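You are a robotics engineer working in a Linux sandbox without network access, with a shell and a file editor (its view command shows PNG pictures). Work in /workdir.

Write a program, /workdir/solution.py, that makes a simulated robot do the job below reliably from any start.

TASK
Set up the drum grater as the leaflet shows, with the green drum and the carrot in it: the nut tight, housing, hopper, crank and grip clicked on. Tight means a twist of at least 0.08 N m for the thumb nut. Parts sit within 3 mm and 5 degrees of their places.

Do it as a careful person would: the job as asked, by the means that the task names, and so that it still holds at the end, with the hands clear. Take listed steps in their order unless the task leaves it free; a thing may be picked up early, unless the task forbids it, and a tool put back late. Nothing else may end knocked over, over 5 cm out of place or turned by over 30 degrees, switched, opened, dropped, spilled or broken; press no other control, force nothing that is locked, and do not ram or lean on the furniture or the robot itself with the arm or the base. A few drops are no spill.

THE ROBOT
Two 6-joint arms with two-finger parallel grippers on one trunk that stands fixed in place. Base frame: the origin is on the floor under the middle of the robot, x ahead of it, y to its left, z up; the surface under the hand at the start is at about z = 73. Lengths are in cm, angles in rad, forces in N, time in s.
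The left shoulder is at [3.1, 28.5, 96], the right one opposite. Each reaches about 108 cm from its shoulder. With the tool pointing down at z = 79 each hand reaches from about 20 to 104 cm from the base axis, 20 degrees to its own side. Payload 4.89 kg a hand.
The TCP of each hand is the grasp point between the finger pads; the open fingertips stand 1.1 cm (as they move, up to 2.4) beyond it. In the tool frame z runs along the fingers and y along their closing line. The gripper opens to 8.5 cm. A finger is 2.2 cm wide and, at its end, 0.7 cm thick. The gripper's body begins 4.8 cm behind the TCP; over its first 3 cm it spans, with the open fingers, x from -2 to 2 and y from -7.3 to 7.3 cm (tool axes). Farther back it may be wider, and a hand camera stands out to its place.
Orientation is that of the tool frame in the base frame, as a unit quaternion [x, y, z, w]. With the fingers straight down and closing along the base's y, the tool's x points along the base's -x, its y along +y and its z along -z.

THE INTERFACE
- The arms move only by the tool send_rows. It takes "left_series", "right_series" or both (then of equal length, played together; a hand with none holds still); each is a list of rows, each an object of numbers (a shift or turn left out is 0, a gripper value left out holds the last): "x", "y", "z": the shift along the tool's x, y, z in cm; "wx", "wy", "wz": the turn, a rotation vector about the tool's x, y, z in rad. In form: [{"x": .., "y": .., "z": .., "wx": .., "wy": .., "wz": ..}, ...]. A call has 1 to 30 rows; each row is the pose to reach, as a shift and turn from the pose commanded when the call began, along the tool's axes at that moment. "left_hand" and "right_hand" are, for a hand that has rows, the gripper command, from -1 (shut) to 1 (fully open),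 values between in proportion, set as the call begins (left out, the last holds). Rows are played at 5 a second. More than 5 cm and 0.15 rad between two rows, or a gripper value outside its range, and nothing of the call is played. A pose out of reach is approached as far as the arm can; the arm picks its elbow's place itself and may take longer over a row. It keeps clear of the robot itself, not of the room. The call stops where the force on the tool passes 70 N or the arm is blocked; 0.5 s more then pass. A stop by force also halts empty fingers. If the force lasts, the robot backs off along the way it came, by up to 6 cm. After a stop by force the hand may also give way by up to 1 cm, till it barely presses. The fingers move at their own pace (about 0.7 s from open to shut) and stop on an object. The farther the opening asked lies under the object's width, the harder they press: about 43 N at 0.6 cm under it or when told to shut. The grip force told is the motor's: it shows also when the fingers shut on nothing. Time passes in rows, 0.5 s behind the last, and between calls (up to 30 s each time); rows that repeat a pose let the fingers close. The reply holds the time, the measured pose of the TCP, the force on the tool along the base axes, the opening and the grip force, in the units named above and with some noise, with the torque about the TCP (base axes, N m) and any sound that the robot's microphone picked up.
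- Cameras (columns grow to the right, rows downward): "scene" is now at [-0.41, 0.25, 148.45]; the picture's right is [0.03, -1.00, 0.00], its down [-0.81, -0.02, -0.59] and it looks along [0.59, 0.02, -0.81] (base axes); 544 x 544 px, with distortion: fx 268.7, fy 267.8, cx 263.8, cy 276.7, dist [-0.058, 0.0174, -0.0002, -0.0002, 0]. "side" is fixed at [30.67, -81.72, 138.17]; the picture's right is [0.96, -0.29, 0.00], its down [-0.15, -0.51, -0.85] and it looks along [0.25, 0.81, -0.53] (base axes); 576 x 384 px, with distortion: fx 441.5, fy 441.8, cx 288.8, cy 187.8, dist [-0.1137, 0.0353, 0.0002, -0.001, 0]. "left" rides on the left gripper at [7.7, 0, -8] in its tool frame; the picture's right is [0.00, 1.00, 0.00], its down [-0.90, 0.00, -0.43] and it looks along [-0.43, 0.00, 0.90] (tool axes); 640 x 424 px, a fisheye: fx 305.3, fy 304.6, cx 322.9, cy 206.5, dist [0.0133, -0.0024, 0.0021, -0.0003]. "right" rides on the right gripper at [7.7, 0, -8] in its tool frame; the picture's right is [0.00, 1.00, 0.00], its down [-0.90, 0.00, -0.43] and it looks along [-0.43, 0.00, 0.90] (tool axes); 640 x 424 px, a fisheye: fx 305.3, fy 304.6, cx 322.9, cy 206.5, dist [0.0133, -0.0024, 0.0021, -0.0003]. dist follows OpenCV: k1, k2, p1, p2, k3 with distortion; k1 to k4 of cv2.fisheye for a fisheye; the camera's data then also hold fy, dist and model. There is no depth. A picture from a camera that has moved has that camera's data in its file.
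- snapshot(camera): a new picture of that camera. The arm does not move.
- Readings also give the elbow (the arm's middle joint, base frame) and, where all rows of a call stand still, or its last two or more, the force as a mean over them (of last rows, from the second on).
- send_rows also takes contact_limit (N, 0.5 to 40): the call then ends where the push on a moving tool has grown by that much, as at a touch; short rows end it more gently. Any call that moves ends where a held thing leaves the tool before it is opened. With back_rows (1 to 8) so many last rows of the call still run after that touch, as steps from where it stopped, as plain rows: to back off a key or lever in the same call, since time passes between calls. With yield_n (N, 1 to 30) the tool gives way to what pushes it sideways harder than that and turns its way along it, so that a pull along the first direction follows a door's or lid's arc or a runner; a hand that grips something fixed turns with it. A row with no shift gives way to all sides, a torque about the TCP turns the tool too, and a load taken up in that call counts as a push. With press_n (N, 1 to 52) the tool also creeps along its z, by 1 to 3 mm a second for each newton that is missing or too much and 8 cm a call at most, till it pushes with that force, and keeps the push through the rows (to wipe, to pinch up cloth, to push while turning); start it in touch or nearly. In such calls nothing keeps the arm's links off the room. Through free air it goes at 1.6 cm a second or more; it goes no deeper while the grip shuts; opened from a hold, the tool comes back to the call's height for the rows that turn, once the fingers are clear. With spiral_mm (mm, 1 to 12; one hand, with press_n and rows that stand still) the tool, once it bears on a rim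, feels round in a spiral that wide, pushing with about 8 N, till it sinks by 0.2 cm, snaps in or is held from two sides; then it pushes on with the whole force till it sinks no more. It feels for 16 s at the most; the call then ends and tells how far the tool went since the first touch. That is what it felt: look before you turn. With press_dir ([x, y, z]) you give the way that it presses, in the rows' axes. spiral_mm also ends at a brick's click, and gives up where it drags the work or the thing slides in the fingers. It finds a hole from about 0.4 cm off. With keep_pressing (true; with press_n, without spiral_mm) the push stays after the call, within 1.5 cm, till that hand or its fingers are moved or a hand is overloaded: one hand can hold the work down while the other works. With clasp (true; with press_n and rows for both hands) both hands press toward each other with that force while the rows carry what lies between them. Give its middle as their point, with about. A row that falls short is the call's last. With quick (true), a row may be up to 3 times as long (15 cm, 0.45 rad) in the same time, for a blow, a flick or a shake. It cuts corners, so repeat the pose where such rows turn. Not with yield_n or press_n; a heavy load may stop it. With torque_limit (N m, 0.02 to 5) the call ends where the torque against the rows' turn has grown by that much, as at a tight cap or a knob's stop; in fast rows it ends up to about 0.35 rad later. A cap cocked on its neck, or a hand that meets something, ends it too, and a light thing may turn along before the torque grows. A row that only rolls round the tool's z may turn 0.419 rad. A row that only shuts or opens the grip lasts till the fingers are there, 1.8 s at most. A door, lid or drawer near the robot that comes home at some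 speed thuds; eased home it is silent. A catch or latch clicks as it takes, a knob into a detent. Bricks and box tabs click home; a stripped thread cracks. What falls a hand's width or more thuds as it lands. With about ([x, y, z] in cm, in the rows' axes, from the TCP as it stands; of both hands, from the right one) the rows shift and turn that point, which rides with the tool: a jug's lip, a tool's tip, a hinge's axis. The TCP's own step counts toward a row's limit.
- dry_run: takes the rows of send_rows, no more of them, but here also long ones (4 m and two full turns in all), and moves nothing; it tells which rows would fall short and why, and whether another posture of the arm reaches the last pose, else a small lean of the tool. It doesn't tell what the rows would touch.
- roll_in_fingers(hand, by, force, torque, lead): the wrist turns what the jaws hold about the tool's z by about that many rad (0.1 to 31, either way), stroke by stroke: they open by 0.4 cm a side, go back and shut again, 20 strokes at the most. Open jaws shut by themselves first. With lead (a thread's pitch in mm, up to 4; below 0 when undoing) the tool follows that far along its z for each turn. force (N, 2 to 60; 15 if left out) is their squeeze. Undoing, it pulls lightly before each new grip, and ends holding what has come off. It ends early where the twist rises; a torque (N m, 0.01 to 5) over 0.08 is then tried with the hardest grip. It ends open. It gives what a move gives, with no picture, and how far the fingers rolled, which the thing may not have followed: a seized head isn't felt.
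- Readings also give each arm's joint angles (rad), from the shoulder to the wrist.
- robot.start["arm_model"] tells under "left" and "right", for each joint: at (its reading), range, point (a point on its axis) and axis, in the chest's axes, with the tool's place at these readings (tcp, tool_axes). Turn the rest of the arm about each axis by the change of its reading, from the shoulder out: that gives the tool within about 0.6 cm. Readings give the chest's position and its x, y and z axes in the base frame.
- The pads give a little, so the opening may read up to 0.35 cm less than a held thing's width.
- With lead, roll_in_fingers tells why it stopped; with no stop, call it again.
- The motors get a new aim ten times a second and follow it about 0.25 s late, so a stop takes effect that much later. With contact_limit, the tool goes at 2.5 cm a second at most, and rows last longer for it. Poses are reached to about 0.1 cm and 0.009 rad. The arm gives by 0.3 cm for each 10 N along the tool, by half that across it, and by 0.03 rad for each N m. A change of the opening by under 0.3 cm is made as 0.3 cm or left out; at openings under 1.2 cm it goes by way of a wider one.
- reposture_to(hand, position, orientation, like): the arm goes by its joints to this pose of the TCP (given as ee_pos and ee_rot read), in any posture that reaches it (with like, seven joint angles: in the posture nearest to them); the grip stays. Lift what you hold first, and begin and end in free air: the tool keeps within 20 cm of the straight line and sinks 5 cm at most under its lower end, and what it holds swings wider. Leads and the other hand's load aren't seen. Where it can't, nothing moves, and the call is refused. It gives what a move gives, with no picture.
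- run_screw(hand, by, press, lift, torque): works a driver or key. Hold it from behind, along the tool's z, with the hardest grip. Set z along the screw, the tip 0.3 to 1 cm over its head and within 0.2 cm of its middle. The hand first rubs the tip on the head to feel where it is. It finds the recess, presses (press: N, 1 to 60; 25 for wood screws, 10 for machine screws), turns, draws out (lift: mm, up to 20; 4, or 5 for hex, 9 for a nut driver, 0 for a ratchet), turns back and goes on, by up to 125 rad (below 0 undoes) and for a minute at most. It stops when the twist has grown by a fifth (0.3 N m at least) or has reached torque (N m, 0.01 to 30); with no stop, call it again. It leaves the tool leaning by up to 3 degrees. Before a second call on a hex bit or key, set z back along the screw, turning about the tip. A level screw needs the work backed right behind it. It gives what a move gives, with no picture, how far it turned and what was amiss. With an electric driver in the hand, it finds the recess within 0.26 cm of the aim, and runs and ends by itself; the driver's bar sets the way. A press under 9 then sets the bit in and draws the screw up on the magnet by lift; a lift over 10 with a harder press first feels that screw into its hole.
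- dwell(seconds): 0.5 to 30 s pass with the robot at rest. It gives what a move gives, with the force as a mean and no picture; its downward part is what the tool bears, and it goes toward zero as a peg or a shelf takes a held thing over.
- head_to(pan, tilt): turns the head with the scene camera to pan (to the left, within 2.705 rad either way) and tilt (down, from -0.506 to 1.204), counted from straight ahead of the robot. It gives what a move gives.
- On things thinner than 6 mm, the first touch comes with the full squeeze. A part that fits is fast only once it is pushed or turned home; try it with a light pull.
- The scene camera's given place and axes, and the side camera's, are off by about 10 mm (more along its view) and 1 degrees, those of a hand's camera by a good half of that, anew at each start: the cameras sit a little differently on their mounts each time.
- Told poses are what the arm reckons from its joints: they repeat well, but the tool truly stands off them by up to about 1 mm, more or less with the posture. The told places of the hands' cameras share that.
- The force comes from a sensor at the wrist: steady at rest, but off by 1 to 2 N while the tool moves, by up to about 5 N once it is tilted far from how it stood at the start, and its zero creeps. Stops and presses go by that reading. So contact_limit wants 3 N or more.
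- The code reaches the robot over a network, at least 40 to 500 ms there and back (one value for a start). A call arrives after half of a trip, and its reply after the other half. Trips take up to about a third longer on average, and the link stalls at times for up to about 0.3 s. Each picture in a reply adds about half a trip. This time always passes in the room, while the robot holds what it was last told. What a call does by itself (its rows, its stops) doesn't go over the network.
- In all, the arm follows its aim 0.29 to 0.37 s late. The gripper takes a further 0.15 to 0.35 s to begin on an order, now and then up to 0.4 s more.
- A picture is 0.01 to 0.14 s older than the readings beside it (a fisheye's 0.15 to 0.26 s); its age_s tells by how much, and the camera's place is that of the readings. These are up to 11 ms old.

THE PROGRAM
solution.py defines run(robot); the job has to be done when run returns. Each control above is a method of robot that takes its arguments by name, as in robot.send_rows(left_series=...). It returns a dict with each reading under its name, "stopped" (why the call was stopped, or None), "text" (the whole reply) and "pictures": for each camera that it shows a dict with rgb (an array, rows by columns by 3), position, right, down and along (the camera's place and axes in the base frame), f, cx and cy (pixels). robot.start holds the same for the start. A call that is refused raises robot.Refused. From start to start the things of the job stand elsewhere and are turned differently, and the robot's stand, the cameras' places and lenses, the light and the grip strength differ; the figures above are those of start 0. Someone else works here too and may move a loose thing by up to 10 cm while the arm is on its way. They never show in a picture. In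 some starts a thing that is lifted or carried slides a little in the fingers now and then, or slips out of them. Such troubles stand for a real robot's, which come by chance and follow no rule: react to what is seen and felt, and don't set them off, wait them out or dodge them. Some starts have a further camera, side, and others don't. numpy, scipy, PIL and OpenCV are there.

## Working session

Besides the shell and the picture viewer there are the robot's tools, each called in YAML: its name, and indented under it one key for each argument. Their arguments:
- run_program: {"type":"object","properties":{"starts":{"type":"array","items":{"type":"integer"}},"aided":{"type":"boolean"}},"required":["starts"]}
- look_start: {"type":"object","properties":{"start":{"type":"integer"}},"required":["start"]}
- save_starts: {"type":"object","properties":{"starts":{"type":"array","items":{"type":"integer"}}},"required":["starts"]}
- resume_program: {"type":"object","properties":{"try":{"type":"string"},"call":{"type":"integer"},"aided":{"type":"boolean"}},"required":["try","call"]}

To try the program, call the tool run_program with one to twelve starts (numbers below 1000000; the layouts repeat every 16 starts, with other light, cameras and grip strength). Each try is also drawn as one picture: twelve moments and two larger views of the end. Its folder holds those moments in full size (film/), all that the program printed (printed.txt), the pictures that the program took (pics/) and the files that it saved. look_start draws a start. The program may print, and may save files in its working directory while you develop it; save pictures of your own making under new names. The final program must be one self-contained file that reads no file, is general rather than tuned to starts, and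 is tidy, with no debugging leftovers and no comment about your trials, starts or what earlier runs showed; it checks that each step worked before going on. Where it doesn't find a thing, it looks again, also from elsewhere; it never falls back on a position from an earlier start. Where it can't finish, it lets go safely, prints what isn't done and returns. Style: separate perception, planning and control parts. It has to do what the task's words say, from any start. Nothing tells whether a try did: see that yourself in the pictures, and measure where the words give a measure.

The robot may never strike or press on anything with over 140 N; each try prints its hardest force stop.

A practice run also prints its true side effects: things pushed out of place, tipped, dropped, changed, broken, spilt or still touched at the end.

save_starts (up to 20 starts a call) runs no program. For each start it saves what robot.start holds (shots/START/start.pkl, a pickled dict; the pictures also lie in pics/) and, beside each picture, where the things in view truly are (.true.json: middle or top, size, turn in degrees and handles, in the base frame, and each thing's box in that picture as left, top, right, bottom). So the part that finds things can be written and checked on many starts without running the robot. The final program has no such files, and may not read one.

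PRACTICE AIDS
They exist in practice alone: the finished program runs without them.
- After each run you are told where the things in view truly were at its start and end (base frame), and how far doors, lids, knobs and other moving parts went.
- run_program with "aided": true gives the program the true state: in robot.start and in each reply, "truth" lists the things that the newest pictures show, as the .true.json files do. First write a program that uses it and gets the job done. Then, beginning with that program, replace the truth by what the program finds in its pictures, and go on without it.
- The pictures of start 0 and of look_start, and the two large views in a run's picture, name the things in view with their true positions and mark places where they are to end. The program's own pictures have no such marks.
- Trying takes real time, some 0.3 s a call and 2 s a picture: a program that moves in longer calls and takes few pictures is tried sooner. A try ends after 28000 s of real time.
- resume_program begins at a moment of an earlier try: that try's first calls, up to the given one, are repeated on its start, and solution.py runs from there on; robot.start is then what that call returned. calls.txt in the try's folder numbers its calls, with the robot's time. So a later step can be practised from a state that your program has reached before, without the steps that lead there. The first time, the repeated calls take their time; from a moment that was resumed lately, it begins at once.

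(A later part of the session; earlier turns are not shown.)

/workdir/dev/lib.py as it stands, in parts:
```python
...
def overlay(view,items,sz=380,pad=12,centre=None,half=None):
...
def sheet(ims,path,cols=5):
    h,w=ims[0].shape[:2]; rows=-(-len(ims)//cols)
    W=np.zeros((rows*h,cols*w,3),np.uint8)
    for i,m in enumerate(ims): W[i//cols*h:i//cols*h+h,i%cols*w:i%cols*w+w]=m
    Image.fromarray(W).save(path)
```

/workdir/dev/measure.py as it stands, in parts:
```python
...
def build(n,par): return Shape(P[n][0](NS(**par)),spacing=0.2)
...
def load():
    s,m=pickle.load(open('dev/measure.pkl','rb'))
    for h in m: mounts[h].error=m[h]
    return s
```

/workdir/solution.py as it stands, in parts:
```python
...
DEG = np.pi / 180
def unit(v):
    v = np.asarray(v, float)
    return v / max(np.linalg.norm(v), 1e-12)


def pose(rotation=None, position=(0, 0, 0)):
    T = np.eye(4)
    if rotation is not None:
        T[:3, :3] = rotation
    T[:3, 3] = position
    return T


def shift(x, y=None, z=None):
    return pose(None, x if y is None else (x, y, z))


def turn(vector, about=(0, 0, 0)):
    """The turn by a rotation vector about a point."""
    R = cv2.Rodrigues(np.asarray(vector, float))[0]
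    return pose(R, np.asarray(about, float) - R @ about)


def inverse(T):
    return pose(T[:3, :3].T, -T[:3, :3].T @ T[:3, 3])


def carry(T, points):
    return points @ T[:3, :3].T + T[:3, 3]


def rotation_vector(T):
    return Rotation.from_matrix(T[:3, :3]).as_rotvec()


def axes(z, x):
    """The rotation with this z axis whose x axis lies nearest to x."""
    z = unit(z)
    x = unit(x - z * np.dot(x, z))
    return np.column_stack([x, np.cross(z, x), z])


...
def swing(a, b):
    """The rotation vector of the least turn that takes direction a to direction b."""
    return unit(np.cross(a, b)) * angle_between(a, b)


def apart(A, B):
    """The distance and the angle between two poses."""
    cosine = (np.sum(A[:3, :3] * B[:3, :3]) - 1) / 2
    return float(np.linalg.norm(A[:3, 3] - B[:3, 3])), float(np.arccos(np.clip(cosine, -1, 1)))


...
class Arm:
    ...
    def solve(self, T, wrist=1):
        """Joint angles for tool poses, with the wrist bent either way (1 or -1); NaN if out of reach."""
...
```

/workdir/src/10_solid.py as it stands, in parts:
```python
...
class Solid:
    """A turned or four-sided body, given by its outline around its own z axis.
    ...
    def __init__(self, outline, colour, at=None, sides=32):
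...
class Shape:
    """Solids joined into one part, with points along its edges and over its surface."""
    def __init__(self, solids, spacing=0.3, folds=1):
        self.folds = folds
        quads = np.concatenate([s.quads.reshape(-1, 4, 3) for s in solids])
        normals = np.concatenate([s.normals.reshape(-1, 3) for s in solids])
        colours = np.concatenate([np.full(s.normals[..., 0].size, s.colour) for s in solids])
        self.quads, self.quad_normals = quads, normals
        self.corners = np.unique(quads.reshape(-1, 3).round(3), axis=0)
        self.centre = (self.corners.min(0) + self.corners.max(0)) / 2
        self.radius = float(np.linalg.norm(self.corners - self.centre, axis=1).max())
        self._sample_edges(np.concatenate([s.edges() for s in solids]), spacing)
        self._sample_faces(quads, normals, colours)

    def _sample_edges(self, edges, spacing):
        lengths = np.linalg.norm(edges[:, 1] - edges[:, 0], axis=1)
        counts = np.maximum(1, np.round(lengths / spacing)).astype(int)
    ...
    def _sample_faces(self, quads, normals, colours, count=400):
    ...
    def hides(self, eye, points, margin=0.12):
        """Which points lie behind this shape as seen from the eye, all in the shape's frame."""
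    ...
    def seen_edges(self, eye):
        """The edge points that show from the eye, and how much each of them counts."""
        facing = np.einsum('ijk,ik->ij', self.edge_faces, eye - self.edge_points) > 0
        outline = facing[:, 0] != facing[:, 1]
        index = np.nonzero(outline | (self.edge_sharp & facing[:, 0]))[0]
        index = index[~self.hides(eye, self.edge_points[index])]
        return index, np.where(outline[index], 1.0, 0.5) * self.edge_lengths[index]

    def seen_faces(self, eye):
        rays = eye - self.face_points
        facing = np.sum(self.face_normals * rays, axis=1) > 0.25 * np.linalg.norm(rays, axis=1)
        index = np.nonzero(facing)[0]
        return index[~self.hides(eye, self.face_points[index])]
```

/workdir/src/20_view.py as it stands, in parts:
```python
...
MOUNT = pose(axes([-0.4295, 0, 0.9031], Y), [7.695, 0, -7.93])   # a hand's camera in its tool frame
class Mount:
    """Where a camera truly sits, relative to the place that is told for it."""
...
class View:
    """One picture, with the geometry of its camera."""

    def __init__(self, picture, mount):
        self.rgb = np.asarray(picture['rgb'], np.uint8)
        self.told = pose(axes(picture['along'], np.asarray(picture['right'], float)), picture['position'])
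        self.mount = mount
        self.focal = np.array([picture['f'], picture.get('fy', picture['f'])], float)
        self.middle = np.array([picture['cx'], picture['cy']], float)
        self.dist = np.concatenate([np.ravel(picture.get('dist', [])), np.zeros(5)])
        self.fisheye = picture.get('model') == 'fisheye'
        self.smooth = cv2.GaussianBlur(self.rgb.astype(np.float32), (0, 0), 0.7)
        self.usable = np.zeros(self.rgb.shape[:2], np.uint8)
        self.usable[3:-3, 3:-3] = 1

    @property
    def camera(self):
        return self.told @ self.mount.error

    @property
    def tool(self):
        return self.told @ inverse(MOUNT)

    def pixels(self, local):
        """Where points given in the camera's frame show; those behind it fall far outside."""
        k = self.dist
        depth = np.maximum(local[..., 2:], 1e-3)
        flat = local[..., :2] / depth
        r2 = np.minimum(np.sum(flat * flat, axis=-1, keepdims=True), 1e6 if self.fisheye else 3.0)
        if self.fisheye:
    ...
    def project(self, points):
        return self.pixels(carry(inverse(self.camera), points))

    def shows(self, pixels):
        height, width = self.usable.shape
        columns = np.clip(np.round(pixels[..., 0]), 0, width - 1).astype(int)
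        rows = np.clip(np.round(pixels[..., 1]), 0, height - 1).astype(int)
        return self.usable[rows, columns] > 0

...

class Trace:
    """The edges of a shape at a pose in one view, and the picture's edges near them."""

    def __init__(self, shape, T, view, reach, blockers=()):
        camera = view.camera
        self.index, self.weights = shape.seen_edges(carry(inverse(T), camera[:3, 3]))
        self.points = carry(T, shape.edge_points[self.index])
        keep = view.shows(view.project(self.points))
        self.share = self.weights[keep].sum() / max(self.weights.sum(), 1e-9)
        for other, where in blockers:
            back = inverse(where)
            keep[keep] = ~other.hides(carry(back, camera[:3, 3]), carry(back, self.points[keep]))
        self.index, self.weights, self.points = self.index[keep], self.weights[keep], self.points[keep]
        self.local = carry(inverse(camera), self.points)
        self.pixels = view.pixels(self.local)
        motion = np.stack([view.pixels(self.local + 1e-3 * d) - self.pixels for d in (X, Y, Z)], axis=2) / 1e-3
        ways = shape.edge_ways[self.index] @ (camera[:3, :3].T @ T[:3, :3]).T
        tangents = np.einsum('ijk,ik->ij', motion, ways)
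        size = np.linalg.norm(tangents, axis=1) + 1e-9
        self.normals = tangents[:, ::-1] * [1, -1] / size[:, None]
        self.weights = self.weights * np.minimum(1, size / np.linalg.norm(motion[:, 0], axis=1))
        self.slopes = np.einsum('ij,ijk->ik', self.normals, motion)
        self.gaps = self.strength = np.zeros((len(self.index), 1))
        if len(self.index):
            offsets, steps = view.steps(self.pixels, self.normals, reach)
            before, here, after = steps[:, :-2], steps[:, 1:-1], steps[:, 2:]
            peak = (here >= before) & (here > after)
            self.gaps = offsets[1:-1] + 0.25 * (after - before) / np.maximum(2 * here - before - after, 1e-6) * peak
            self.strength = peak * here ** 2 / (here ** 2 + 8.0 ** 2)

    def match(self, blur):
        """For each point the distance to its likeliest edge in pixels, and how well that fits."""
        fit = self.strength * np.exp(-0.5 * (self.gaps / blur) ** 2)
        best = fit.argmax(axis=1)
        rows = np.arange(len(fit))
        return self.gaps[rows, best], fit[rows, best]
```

View /workdir/pics/o1.png

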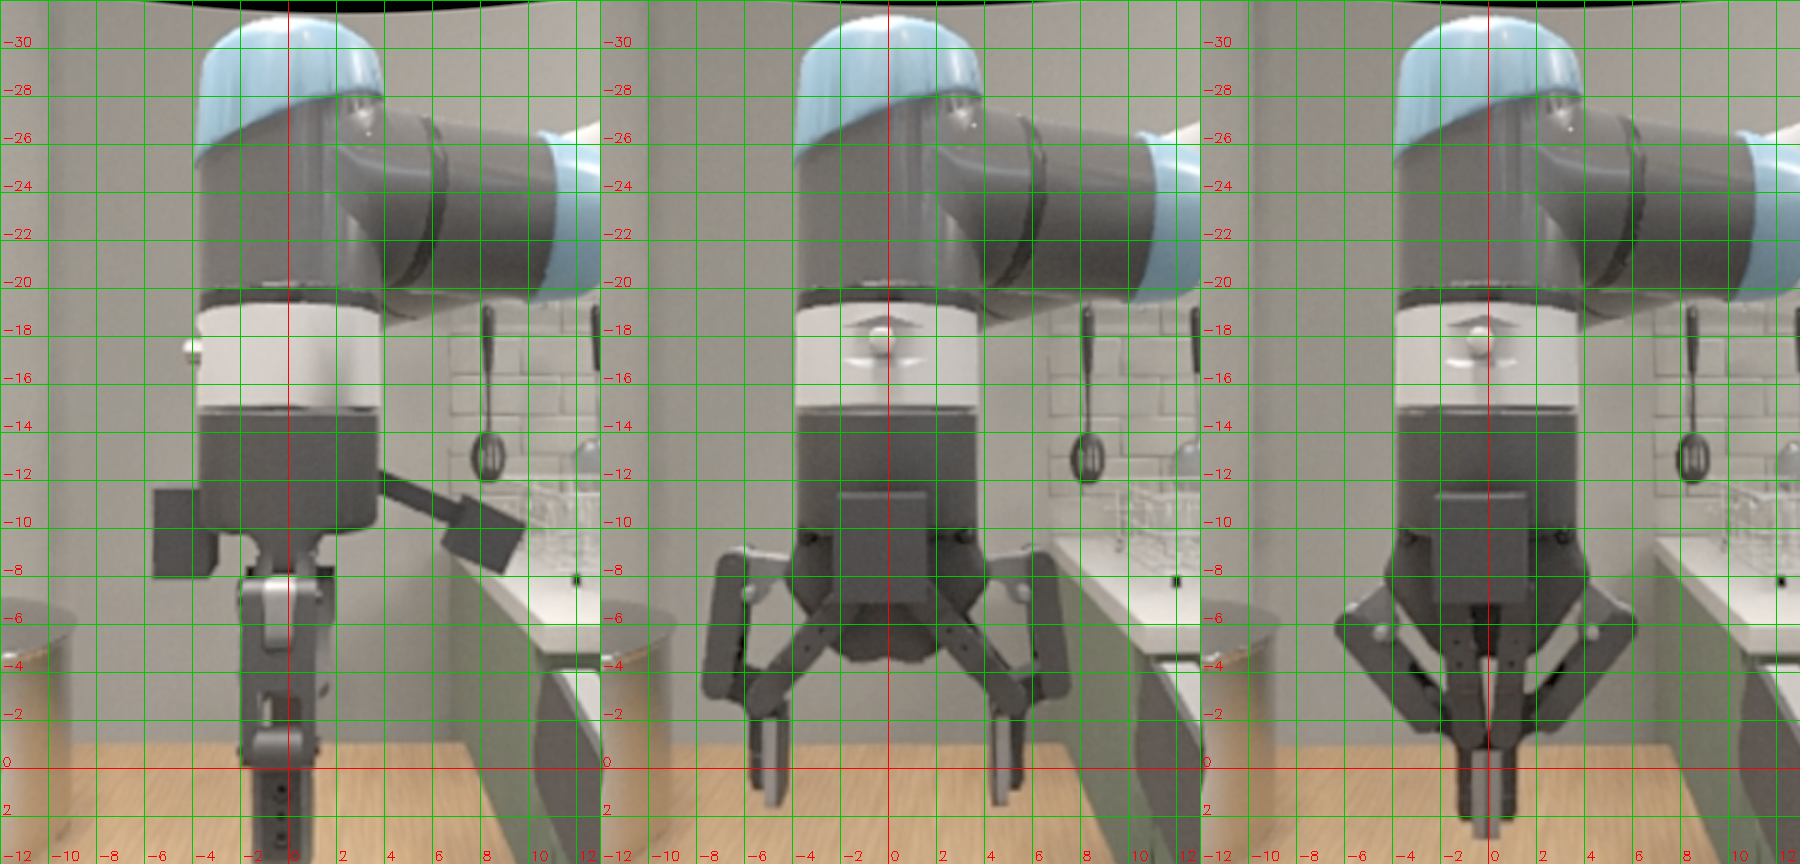

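```bash
cd /workdir
cat > src/12_parts.py <<'EOF'


RED, GREEN, YELLOW, ORANGE, BLACK, WOOD, PALE, ANY = range(8)


def block(a, b, bottom, top, colour, at=None):
    return Solid([(0, 0, bottom), (a, b, bottom), (a, b, top), (0, 0, top)], colour, at)


def sleeve(inner, outer, bottom, top, colour, at=None):
    return Solid([(*inner, bottom), (*outer, bottom), (*outer, top), (*inner, top), (*inner, bottom)], colour, at)


def drum_shape(colour):
    return Shape([
        sleeve((2.41,), (2.88,), 0, 1.2, colour),
        Solid([(0, 8.1), (2.5, 8.1), (2.5, 1.2), (2.59, 1.2), (2.59, 8.18), (0, 8.18)], ANY),
        Solid([(0, 8.18), (2.56, 8.18), (2.53, 8.7), (2.38, 8.8), (0.73, 8.8), (0.73, 10.6), (0, 10.6)], colour),
        block(0.5, 0.5, 10.6, 11.66, colour),
        Solid([(0, 11.66), (0.37, 11.66), (0.37, 12.68), (0.25, 12.8), (0, 12.8)], ANY, sides=16)], 0.25, 4)


def stand_shape():
    arc = np.linspace(0, np.pi / 2, 4)
    plate = ([(0, 0, 0.23)] + [(8.48 + 0.47 * np.sin(a), 4.99 + 0.47 * np.sin(a), 0.7 - 0.47 * np.cos(a)) for a in arc]
             + [(8.48 + 0.47 * np.cos(a), 4.99 + 0.47 * np.cos(a), 1.15 + 0.47 * np.sin(a)) for a in arc] + [(0, 0, 1.62)])
    return Shape([
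        Solid(plate, RED, shift(-4.48, 0, 0)),
        sleeve((3.3,), (3.65,), 1.62, 1.95, RED, shift(-7.48, 0, 0)),
        block(1.39, 1.29, 1.62, 6.97, RED),
        Solid([(0, 0, 6.97), (1.2, 0.79, 6.97), (1.2, 0.79, 8.58), (1.02, 0.61, 8.9), (0, 0, 8.9)], ANY)], 0.4)


ROUND = 24   # a turned part looks the same after any turn; this many of them are tried
SHAPES = {
    'stand': stand_shape(),
    'bowl': Shape([Solid([(0, 0), (3.09, 0), (3.67, 1.9), (4.5, 4.0), (4.22, 4.0), (2.79, 0.42), (0, 0.42)],
                         PALE, sides=48)], 0.4, ROUND),
    'housing': Shape([
        Solid([(2.7, -4.0), (3.02, -4.0), (3.02, 4.47), (1.24, 4.47), (1.24, 3.65), (2.7, 3.65), (2.7, -4.0)],
              RED, pose(axes(X, Y))),
        sleeve((1.7, 1.7), (1.98, 1.98), 2.15, 8.24, RED),
        sleeve((1.4, 0.98), (1.83, 1.4), -5.22, -2.7, RED, shift(0.48, 0, 0))], 0.3),
    'drum': drum_shape(GREEN),
    'spare drum': drum_shape(YELLOW),
    'bush': Shape([Solid([(0.79, 0), (1.15, 0), (1.15, 0.82), (1.59, 0.82), (1.59, 1.59), (0.79, 1.59), (0.79, 0)],
                         PALE)], 0.2, ROUND),
    'crank': Shape([
        sleeve((0.55, 0.55), (0.98, 0.98), 0, 1.19, PALE),
        block(3.1, 0.49, 0, 0.7, PALE, shift(4.08, 0, 0)),
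        Solid([(0, 0.7), (0.37, 0.7), (0.37, 2.58), (0.25, 2.78), (0, 2.78)], PALE, shift(6.4, 0, 0), 16)], 0.2),
    'nut': Shape([Solid([(0, 1.2), (0.4, 1.2), (0.4, 0), (1.36, 0), (1.42, 0.22), (1.42, 0.93), (1.3, 1.56),
                         (0, 1.75)], RED)], 0.2, ROUND),
    'grip': Shape([Solid([(0, 2.2), (0.45, 2.2), (0.54, 0), (0.83, 0), (1.03, 0.3), (1.02, 1.8), (1.1, 2.88),
                          (0.69, 3.52), (0, 3.52)], BLACK)], 0.2, ROUND),
    'hopper': Shape([Solid([(2.14, 2.14, 0), (2.34, 2.34, 0), (2.34, 2.34, 1.3), (2.9, 2.9, 3.57), (2.64, 2.64, 3.57),
                            (1.74, 1.74, 1.2), (2.14, 2.14, 1.2), (2.14, 2.14, 0)], PALE)], 0.3, 4),
    'carrot': Shape([Solid([(0, 0), (1.36, 0), (1.41, 0.3), (1.44, 3.3), (1.36, 3.58), (0, 3.58)], ORANGE)], 0.25, ROUND),
    'pusher': Shape([
        block(1.59, 1.59, 0, 6.1, WOOD),
        Solid([(0, 6.1), (0.8, 6.1), (0.8, 6.4), (1.25, 6.8), (1.31, 7.2), (1.32, 7.7), (1.18, 8.1), (0.76, 8.36),
               (0, 8.43)], WOOD, sides=24)], 0.3, 4),
    'leaflet': Shape([block(21, 16.3, -0.1, 0.1, ANY, turn(X * 54 * DEG) @ shift(0, 16.3, 0))], 1.0),
}

# The directions in a part that can point upward while it lies at rest, the usual ones first.
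RESTS = {
    'stand': [Z], 'leaflet': [Z],
    'bowl': [Z, -Z],
    'housing': [unit([0, 1, -0.123]), unit([0, -1, -0.123]), X, -X, Z, -Z],
    'drum': [X, unit([1, 1, 0]), Z], 'spare drum': [X, Z],
    'bush': [Z, -Z, X],
    'crank': [Z, unit([-0.08, 1, 0]), unit([-0.08, -1, 0]), unit([0.27, 0, -1])],
    'nut': [Z, -Z, X],
    'grip': [unit([1, 0, 0.03]), Z, -Z],
    'hopper': [Z, -Z, unit([1, 0, 0.155])],
    'carrot': [Z, X, -Z],
    'pusher': [Z, X],
}
RESTING_ON = {'drum': 1.1, 'spare drum': 1.1, 'crank': 0.8}   # how far their racks hold them off the board

BOARD_MIDDLE, BOARD_HALF, BOARD_THICK = np.array([-5.0, -4.5]), np.array([43.0, 18.0]), 1.2   # in the stand's frame
WIDEST = 8.5


def fingertip(gap):
    """How far the fingertips stand beyond the TCP at this opening."""
    return float(np.sqrt(5.715 ** 2 - (gap / 2 - 0.49) ** 2) - 3.27)


def gripper_boxes(gap):
    """The gripper at an opening, as boxes (pose, half sizes) in the tool frame; the pads come first."""
    half, tip = gap / 2, fingertip(gap)

    def box(x, y, z):
        return shift(np.mean([x, y, z], axis=1)), np.ptp([x, y, z], axis=1) / 2

    def link(width, thick, a, b):
        a, b = np.array([0, *a]), np.array([0, *b])
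        return pose(axes(b - a, X), (a + b) / 2), np.array([width, thick, np.linalg.norm(b - a) / 2 + 0.6 * thick])

    knee = (5.4 + 0.31 * half, -5.8 - 0.56 * half)
    finger = [box((-1.1, 1.1), (half, half + 0.75), (tip - 3.8, tip)),
              box((-0.95, 0.95), (half + 0.7, half + 1.35), (tip - 3.8, tip - 0.5)),
              link(1.95, 0.65, (1.27, -7.5), (half + 0.8, tip - 4.3)),
              link(1.4, 0.85, knee, (half + 2.3, tip - 4.5))]
    mirror = turn(Z * np.pi)
    return [b for T, size in finger for b in ((T, size), (mirror @ T, size))] + [
        box((-1.5, 1.5), (-2.3, 2.3), (-7.5, -4.7)),
        box((-1.9, 1.9), (-7.3, 7.3), (-9.7, -7.2)),
        box((-3.4, 3.4), (-3.4, 3.4), (-14, -9.7)),
        box((-5.7, -3), (-1.7, 1.7), (-11.6, -7.9)),
        box((3.5, 7), (-1, 1), (-12.4, -10)),
        box((6.3, 9.9), (-1.9, 1.9), (-11.4, -8))]


BOX_CORNERS = np.array(list(itertools.product((-1, 1), repeat=3)), float)
EOF
python3 - <<'EOF'
import re
s=open('/workdir/src/10_solid.py').read()
s=s.replace("""        self._sample_faces(quads, normals, colours)

""","""        self._sample_faces(quads, normals, colours)
        self._sketches = {}

""")
s=s.replace("self.corners = np.unique","self.corners = np.unique")
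s+='''
    def sketch(self, direction):
        """A fixed number of edge points and of coloured face points that show from one of DIRECTIONS."""
        if direction not in self._sketches:
            eye = self.centre + DIRECTIONS[direction] * max(22, 3 * self.radius)
            edges, weights = self.seen_edges(eye)
            edges = edges[np.searchsorted(np.cumsum(weights), (np.arange(56) + 0.5) / 56 * weights.sum())]
            faces = self.seen_faces(eye)
            coloured = faces[self.face_colours[faces] != ANY]
            self._sketches[direction] = edges, np.resize(coloured if len(coloured) else faces, 20)
        return self._sketches[direction]


def sphere(count):
    """Directions spread evenly over all sides."""
    z = 1 - (2 * np.arange(count) + 1) / count
    a = np.arange(count) * np.pi * (3 - np.sqrt(5))
    return np.column_stack([np.sqrt(1 - z * z) * np.cos(a), np.sqrt(1 - z * z) * np.sin(a), z])


DIRECTIONS = sphere(300)
'''
open('/workdir/src/10_solid.py','w').write(s)
s=open('/workdir/src/20_view.py').read()
s=s.replace("def __init__(self, picture, mount):","def __init__(self, picture, mount, gap=None):")
s=s.replace("""        self.usable[3:-3, 3:-3] = 1
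""","""        self.usable[3:-3, 3:-3] = 1
        self.white = np.ones(3, np.float32) * np.percentile(self.smooth.mean(axis=2), 75)
        self._edge_maps, self._colour_maps = {}, None
        if gap is not None:
            self._mask_gripper(gap)

    def _mask_gripper(self, gap):
        rows, columns = np.indices(self.usable.shape)
        covered = (np.hypot(columns - self.middle[0], rows - self.middle[1]) > 1.06 * self.focal[0]).astype(np.uint8)
        lattice = np.array(list(itertools.product((-1, 0, 1), repeat=3)), float)
        to_camera = inverse(MOUNT @ self.mount.error)
        for T, size in gripper_boxes(gap)[:9]:
            outline = cv2.convexHull(np.round(self.pixels(carry(to_camera @ T, lattice * size))).astype(np.int32))
            cv2.fillConvexPoly(covered, outline, 1)
        self.usable[cv2.dilate(covered, np.ones((5, 5), np.uint8)) > 0] = 0
""")
s=s.replace("""

class Trace:""","""
    def balance(self, points):
        \"\"\"Takes the colour of the grey board, seen at these points, for white.\"\"\"
        pixels = self.project(points)
        pixels = np.round(pixels[self.shows(pixels)]).astype(int)
        colours = self.smooth[pixels[:, 1], pixels[:, 0]]
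        colours = colours[(np.ptp(colours, axis=1) < 0.35 * colours.max(axis=1)) & (colours.max(axis=1) > 50)]
        if len(colours) >= 12:
            self.white, self._colour_maps = np.median(colours, axis=0), None

    def colour_maps(self):
        \"\"\"For each colour of the parts, how well each pixel has it (0 to 1).\"\"\"
        if self._colour_maps is None:
            hue, saturation, value = cv2.split(cv2.cvtColor((self.smooth / self.white).astype(np.float32), cv2.COLOR_RGB2HSV))
            hue = (hue + 60) % 360 - 60

            def band(x, *corners):
                return np.interp(x, corners, (0, 1, 1, 0)).astype(np.float32)

            lit = band(value, 0.08, 0.16, 9, 10)
            self._colour_maps = np.stack([
                band(hue, -25, -15, 9, 15) * band(saturation, 0.25, 0.42, 2, 3) * lit,
                band(hue, 75, 95, 165, 185) * band(saturation, 0.15, 0.3, 2, 3) * lit,
                band(hue, 33, 40, 60, 70) * band(saturation, 0.5, 0.65, 2, 3) * lit,
                band(hue, 8, 14, 36, 44) * band(saturation, 0.55, 0.7, 2, 3) * lit,
                band(value, -2, -1, 0.42, 0.62) * band(saturation * value, -2, -1, 0.09, 0.16),
                band(hue, 12, 20, 42, 52) * band(saturation, 0.2, 0.32, 0.7, 0.82) * lit,
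                band(saturation, -2, -1, 0.22, 0.34) * band(value, 0.25, 0.42, 9, 10),
                np.ones_like(hue)])
        return self._colour_maps

    def edge_maps(self, spread):
        \"\"\"For eight directions, how clearly an edge of that direction runs within some pixels.\"\"\"
        if spread not in self._edge_maps:
            image = cv2.GaussianBlur(self.smooth, (0, 0), 0.6)
            gx, gy = (cv2.Sobel(image, cv2.CV_32F, *order, scale=1 / 8) for order in ((1, 0), (0, 1)))
            xx, xy, yy = (cv2.GaussianBlur(np.sum(a * b, axis=2), (0, 0), 0.7) for a, b in ((gx, gx), (gx, gy), (gy, gy)))
            energy = xx + yy
            window = np.ones((2 * spread + 1,) * 2, np.uint8)
            maps = []
            for a in np.arange(8) * np.pi / 8:
                aligned = np.maximum(0, -((xx - yy) * np.cos(2 * a) + 2 * xy * np.sin(2 * a)) / (energy + 1e-6))
                found = cv2.dilate((aligned ** 2 * energy / (energy + 6.0 ** 2) * self.usable).astype(np.float32), window)
                found = cv2.blur(found, (spread | 1,) * 2)
                clutter = cv2.blur(found, (8 * spread + 9,) * 2)
                maps.append(np.where(self.usable > 0, np.clip(found - 0.6 * clutter, 0, 1), 0.2))
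            self._edge_maps[spread] = (np.stack(maps) * 255).astype(np.uint8)
        return self._edge_maps[spread]


class Trace:""")
s=s.replace("""        self.share = self.weights[keep].sum() / max(self.weights.sum(), 1e-9)
""","")
s=s.replace("""        self.index, self.weights, self.points = self.index[keep]""","""        self.share = self.weights[keep].sum() / max(self.weights.sum(), 1e-9)
        self.index, self.weights, self.points = self.index[keep]""")
open('/workdir/src/20_view.py','w').write(s)
EOF
cat > src/24_fit.py <<'EOF'


def stiffness(shifts, turns, R=np.eye(3)):
    """The weight of a pose that is known within these spreads along and about the axes of R."""
    W = np.zeros((6, 6))
    W[:3, :3] = R @ np.diag(np.ones(3) / np.square(shifts)) @ R.T
    W[3:, 3:] = R @ np.diag(np.ones(3) / np.square(turns)) @ R.T
    return W


LOOSE = stiffness(3.0, 1.0)
COARSE, FINE = (5, 4, 3, 2.5, 2, 1.5, 1.2, 1, 1), (2.5, 2, 1.5, 1.2, 1, 1)


def offset(T, goal, point):
    """The shift of a point of the part, and the turn, that take pose T to the goal."""
    return np.concatenate([carry(goal, point) - carry(T, point), rotation_vector(goal @ inverse(T))])


def refine(shape, T, views, blurs=COARSE, prior=LOOSE, blockers=(), expected=None, calibrate=False, pivot=None):
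    """Moves a pose until the shape's edges lie on the edges in the views.

    The prior draws it to the expected pose. With calibrate, the cameras' mounts are fitted too."""
    expected = T if expected is None else expected
    pivot = shape.centre if pivot is None else pivot
    mounts = list({id(v.mount): v.mount for v in views}.values()) if calibrate else []
    size = 6 + 6 * len(mounts)
    for blur in blurs:
        centre = carry(T, pivot)
        H, g = np.zeros((size, size)), np.zeros(size)
        H[:6, :6], g[:6] = prior + stiffness(1.0, 0.3), prior @ offset(T, expected, pivot)
        for i, mount in enumerate(mounts):
            at = slice(6 + 6 * i, 12 + 6 * i)
            H[at, at] = stiffness(0.5, 0.01)
            g[at] = H[at, at] @ offset(mount.error, np.eye(4), np.zeros(3))
        for view in views:
            trace = Trace(shape, T, view, int(2.5 * blur + 1), blockers)
            gaps, fit = trace.match(blur)
            slopes = trace.slopes @ view.camera[:3, :3].T
            J = np.zeros((len(gaps), size))
            J[:, :6] = np.hstack([slopes, np.cross(trace.points - centre, slopes)])
            if calibrate:
                first = 6 + 6 * mounts.index(view.mount)
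                J[:, first:first + 6] = -np.hstack([trace.slopes, np.cross(trace.local, trace.slopes)])
            weights = trace.weights * fit / (2.5 * blur) ** 2
            H += J.T @ (J * weights[:, None])
            g += J.T @ (weights * gaps)
        step = np.linalg.solve(H, g)
        T = shift(step[:3]) @ turn(step[3:6], centre) @ T
        for i, mount in enumerate(mounts):
            mount.error = mount.error @ shift(step[6 + 6 * i:9 + 6 * i]) @ turn(step[9 + 6 * i:12 + 6 * i])
    return T


def quality(shape, T, views, blockers=()):
    """How well the views bear a pose out, from 0 to about 0.8; a true one gets 0.45 or more."""
    total, count = 0.0, 0.0
    for view in views:
        trace = Trace(shape, T, view, 3, blockers)
        if trace.share < 0.12:
            continue
        edges = np.average(trace.match(1.0)[1], weights=trace.weights + 1e-9)
        eye = view.camera[:3, 3]
        faces = shape.seen_faces(carry(inverse(T), eye))
        points = carry(T, shape.face_points[faces])
        keep = view.shows(view.project(points))
        for blocker, where in blockers:
            keep[keep] = ~blocker.hides(carry(inverse(where), eye), carry(inverse(where), points[keep]))
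        columns, rows = np.round(view.project(points[keep])).astype(int).T
        colours = shape.face_colours[faces[keep]]
        agree = view.colour_maps()[colours, rows, columns][colours != ANY]
        colour = (agree.sum() + 2) / (len(agree) + 2)
        total += trace.share * edges * min(1.0, colour / 0.8)
        count += trace.share
    return total / max(count, min(0.3 * len(views), 0.8), 1e-9)


def best_views(views, point, count):
    """The nearest views that show a point."""
    seen = [v for v in views if v.shows(v.project(point + 1.5 * np.array([X, -X, Y, -Y, 0 * X]))).sum() >= 3]
    return sorted(seen, key=lambda v: np.linalg.norm(v.camera[:3, 3] - point))[:count]


def search(shape, views, rotations, middles, offsets, step):
    """Scores for the shape in each rotation, with its middle at that one of middles plus each offset."""
    scores = np.zeros((len(rotations), len(offsets)), np.float32)
    middle = middles.mean(axis=0)
    for view in views:
        eye = view.camera[:3, 3]
        towards = np.einsum('kji,kj->ki', rotations, eye - middles)
        sketches = [shape.sketch(d) for d in (towards @ DIRECTIONS.T).argmax(axis=1)]
        edges, faces = (np.array(column) for column in zip(*sketches))

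        def seen_at(points):
            return view.project((points - shape.centre) @ rotations.transpose(0, 2, 1) + middles[:, None])

        height, width = view.usable.shape
        moves = np.round(view.project(middle + offsets) - view.project(middle)).astype(np.int32)

        def gather(maps, layers, pixels):
            pixels = np.round(np.clip(pixels, 0, [width - 1, height - 1])).astype(np.int32)
            starts = (layers.astype(np.int32) * height + pixels[..., 1]) * width + pixels[..., 0]
            total = np.zeros(scores.shape, np.float32)
            for column in starts.T:
                total += maps.take(column[:, None] + (moves[:, 1] * width + moves[:, 0]), mode='clip')
            return total / starts.shape[1]

        pixels = seen_at(shape.edge_points[edges])
        ways = seen_at(shape.edge_points[edges] + 0.01 * shape.edge_ways[edges]) - pixels
        bins = np.round(np.arctan2(ways[..., 1], ways[..., 0]) / (np.pi / 8)).astype(int) % 8
        spread = 0.5 * step * view.focal[0] / np.linalg.norm(eye - middle)
        maps = view.edge_maps(min((1, 2, 4, 7), key=lambda s: abs(s - spread)))
        colour = gather(view.colour_maps(), shape.face_colours[faces], seen_at(shape.face_points[faces]))
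        scores += gather(maps, bins, pixels) / 255 * np.minimum(1, 0.1 + colour)
    return scores / len(views)


def grid_step(shape):
    return float(np.clip(0.13 * shape.radius, 0.35, 1.5))


def attitudes(name, anyhow=False):
    """The rotations in which a part may lie: at rest with any heading, or propped up anyhow."""
    shape = SHAPES[name]
    fine = min(1.3 * grid_step(shape) / shape.radius, 20 * DEG)
    ups = RESTS[name]
    if anyhow:
        ups = sphere(int(4 * np.pi / (1.3 * fine) ** 2))
        if shape.folds == ROUND:
            ups = [np.array([np.sin(a), 0, np.cos(a)]) for a in np.linspace(0, np.pi, int(np.pi / fine) + 1)]
        elif shape.folds > 1:
            ups = ups[np.abs(np.arctan2(ups[:, 1], ups[:, 0])) <= np.pi / shape.folds]
    rotations = []
    for up in ups:
        sweep = 2 * np.pi / (shape.folds if abs(up[2]) > 0.999 else 1)
        level = turn(swing(up, Z) if up[2] > -0.999 else X * np.pi)[:3, :3]
        rotations += [turn(Z * a)[:3, :3] @ level for a in np.arange(0, sweep, fine * (1.3 if anyhow else 1))]
    return np.array(rotations)


def alike(name, A, B, distance, angle):
    """Whether two poses put a part in the same place, apart from turns that leave it looking the same."""
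    shape = SHAPES[name]
    if np.linalg.norm(carry(A, shape.centre) - carry(B, shape.centre)) > distance:
        return False
    return apart(A, nearest_twin(name, B, A))[1] < angle


def nearest_twin(name, T, like):
    """Of the poses that look like T, the one that is turned least from another pose."""
    folds = SHAPES[name].folds
    R = T[:3, :3].T @ like[:3, :3]
    angle = np.arctan2(R[1, 0] - R[0, 1], R[0, 0] + R[1, 1])
    return T @ turn(Z * (angle if folds == ROUND else np.round(angle * folds / (2 * np.pi)) * 2 * np.pi / folds))


def candidates(name, views, spots, tile, levels, anyhow=False, count=6):
    """The likeliest poses of a part on square tiles around the spots; levels gives the ground at a spot."""
    shape, rotations = SHAPES[name], attitudes(name, anyhow)
    step = grid_step(shape)
    line = np.arange(-tile / 2, tile / 2, step) + step / 2
    offsets = np.array([(x, y, 0) for x in line for y in line])
    rise = -((shape.corners - shape.centre) @ rotations[:, 2].T).min(axis=0)
    colour = shape.face_colours.min()
    found = []
    for spot in spots:
        heights = levels(spot)
        near = best_views(views, np.array([*spot, heights[0] + np.median(rise)]), 3)
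        if not near or not all(worth_searching(v, colour, np.array([*spot, heights[0] + 1]), tile + shape.radius) for v in near[:1]):
            continue
        for height in heights + [heights[0] + RESTING_ON[name]] * (name in RESTING_ON) if name in RESTING_ON else heights:
            middles = np.column_stack([np.tile(spot, (len(rise), 1)), height + rise])
            scores = search(shape, near, rotations, middles, offsets, step)
            for k in np.argsort(-scores.max(axis=1))[:4]:
                middle = middles[k] + offsets[scores[k].argmax()]
                found.append((scores[k].max(), pose(rotations[k], middle - rotations[k] @ shape.centre)))
    kept = []
    for _, T in sorted(found, key=lambda f: -f[0])[:30 * count]:
        if len(kept) < count and not any(alike(name, T, K, 1.0 + step, 28 * DEG) for K in kept):
            kept.append(T)
    return kept


def worth_searching(view, colour, point, size):
    """Whether anything of this colour shows around a point."""
    column, row = view.project(point)
    reach = 0.7 * size * view.focal[0] / np.linalg.norm(view.camera[:3, 3] - point)
    patch = view.colour_maps()[colour, max(0, int(row - reach)):max(0, int(row + reach)) + 1,
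                               max(0, int(column - reach)):max(0, int(column + reach)) + 1]
    return patch.sum() > 12


def settle(name, guesses, views, blockers=(), prior=LOOSE):
    """Refines each guess; gives (quality, pose), the best first."""
    shape, results = SHAPES[name], []
    for T in guesses:
        near = best_views(views, carry(T, shape.centre), 4)
        around = in_the_way(blockers, near, carry(T, shape.centre), shape.radius)
        T = refine(shape, T, near, COARSE, prior, around)
        results.append((quality(shape, T, near, around), T))
    return sorted(results, key=lambda r: -r[0])


def in_the_way(blockers, views, point, radius):
    """The blockers that come near a line of sight to a point."""
    def near(shape, T, eye):
        centre = carry(T, shape.centre)
        share = np.clip((centre - eye) @ (point - eye) / np.sum((point - eye) ** 2), 0, 1)
        return np.linalg.norm(eye + share * (point - eye) - centre) < shape.radius + radius

    return [(shape, T) for shape, T in blockers if any(near(shape, T, v.camera[:3, 3]) for v in views)]
EOF
cat > dev/t1.py <<'EOF'
exec(open('/workdir/dev/lib.py').read())
S,m=pickle.load(open('dev/measure3.pkl','rb'))
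mounts={h:Mount() for h in m}
V2=pickle.load(open('runs/004_start1/views.pkl','rb'))
ims=[]
for n,h,st,p in V2:
    if n=='fingers':
        mounts[h].error=m[h]; v=View(p,mounts[h],st[h+'_finger_gap']); im=v.rgb.copy(); im[v.usable==0,1]+=70; ims.append(im[200:,100:540]); mounts[h].error=np.eye(4)
sheet(ims,'pics/o1.png',3)
far=[View(p,mounts[h],8.5) for n,h,st,p in V2 if n=='far']
t=time.time()
spots=[(x,y) for x in range(40,90,12) for y in range(-30,31,12)]
c=candidates('stand',[far[0],far[8]],spots,12,lambda s:[74.2],count=3)
r=settle('stand',c,[far[0],far[8]]); print(time.time()-t,[(round(q,2),T[:3,3]) for q,T in r])
T=r[0][1]
for i in range(2):
    T=refine(SHAPES['stand'],T,far[:6]+far[8:14],(10,8,6,5,4,3,3,2,2,1.5,1.5,1,1,1),calibrate=True)
    print(time.time()-t,T[:3,3],[(mounts[h].error[:3,3],rotation_vector(mounts[h].error)/DEG) for h in mounts])
g=carry(T,np.array([(x,y,0) for x in range(-46,37,3) for y in range(-21,13,3)]))
for v in far: v.balance(g)
spots=[(x,y) for x in range(32,82,6) for y in range(-42,45,6)]
for n in S:
    if n=='stand': continue
    t=time.time()
    c=candidates(n,far,spots,6,lambda s:[74.2] if s[0]<66 else [74.2,73] if s[0]<74 else [73]); t1=time.time()
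    r=settle(n,c,far); print(n,round(t1-t,1),round(time.time()-t1,1),[(round(float(q),2),alike(n,T,S[n]['T'],.5,.2)) for q,T in r])
EOF
export OPENBLAS_NUM_THREADS=1; python3 dev/t1.py
```

```text
0.3522775173187256 [(np.float64(0.55), array([55.951, -2.147, 73.857])), (np.float64(0.28), array([63.107,  4.844, 75.209])), (np.float64(0.26), array([55.87 ,  4.54 , 73.958]))]
0.6431818008422852 [56.346 -1.95  74.202] [(array([ 0.273,  0.264, -0.729]), array([-0.411,  0.622,  0.408])), (array([0.038, 0.076, 0.49 ]), array([-0.758, -0.078, -0.179]))]
0.9398651123046875 [56.346 -1.95  74.202] [(array([ 0.273,  0.265, -0.73 ]), array([-0.411,  0.622,  0.407])), (array([0.038, 0.077, 0.49 ]), array([-0.756, -0.078, -0.179]))]
housing 2.5 0.3 [(0.77, True), (0.75, True), (0.49, False), (0.46, False), (0.42, False), (0.25, False)]
drum 0.7 0.4 [(0.72, True), (0.7, False), (0.32, False), (0.3, False), (0.29, False), (0.19, False)]
bush 1.5 0.2 [(0.71, True), (0.48, False), (0.38, False), (0.38, False), (0.32, False), (0.3, False)]
crank 2.8 0.2 [(0.63, True), (0.57, False), (0.4, False), (0.36, False), (0.31, False), (0.28, False)]
nut 0.3 0.1 [(0.79, True), (0.66, False), (0.6, False), (0.34, False), (0.31, False), (0.26, False)]
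grip 0.6 0.1 [(0.82, True), (0.75, False), (0.41, False), (0.37, False), (0.37, False), (0.01, False)]
hopper 0.8 0.2 [(0.7, True), (0.41, False), (0.36, False), (0.32, False), (0.28, False), (0.22, False)]
carrot 0.3 0.1 [(0.89, True), (0.89, False), (0.88, False), (0.88, True), (0.52, False), (0.51, False)]
pusher 0.7 0.2 [(0.72, True), (0.4, False), (0.4, False), (0.35, False), (0.34, False), (0.27, False)]
bowl 0.4 0.2 [(0.81, True), (0.31, False), (0.31, False), (0.3, False), (0.25, False), (0.25, False)]
```

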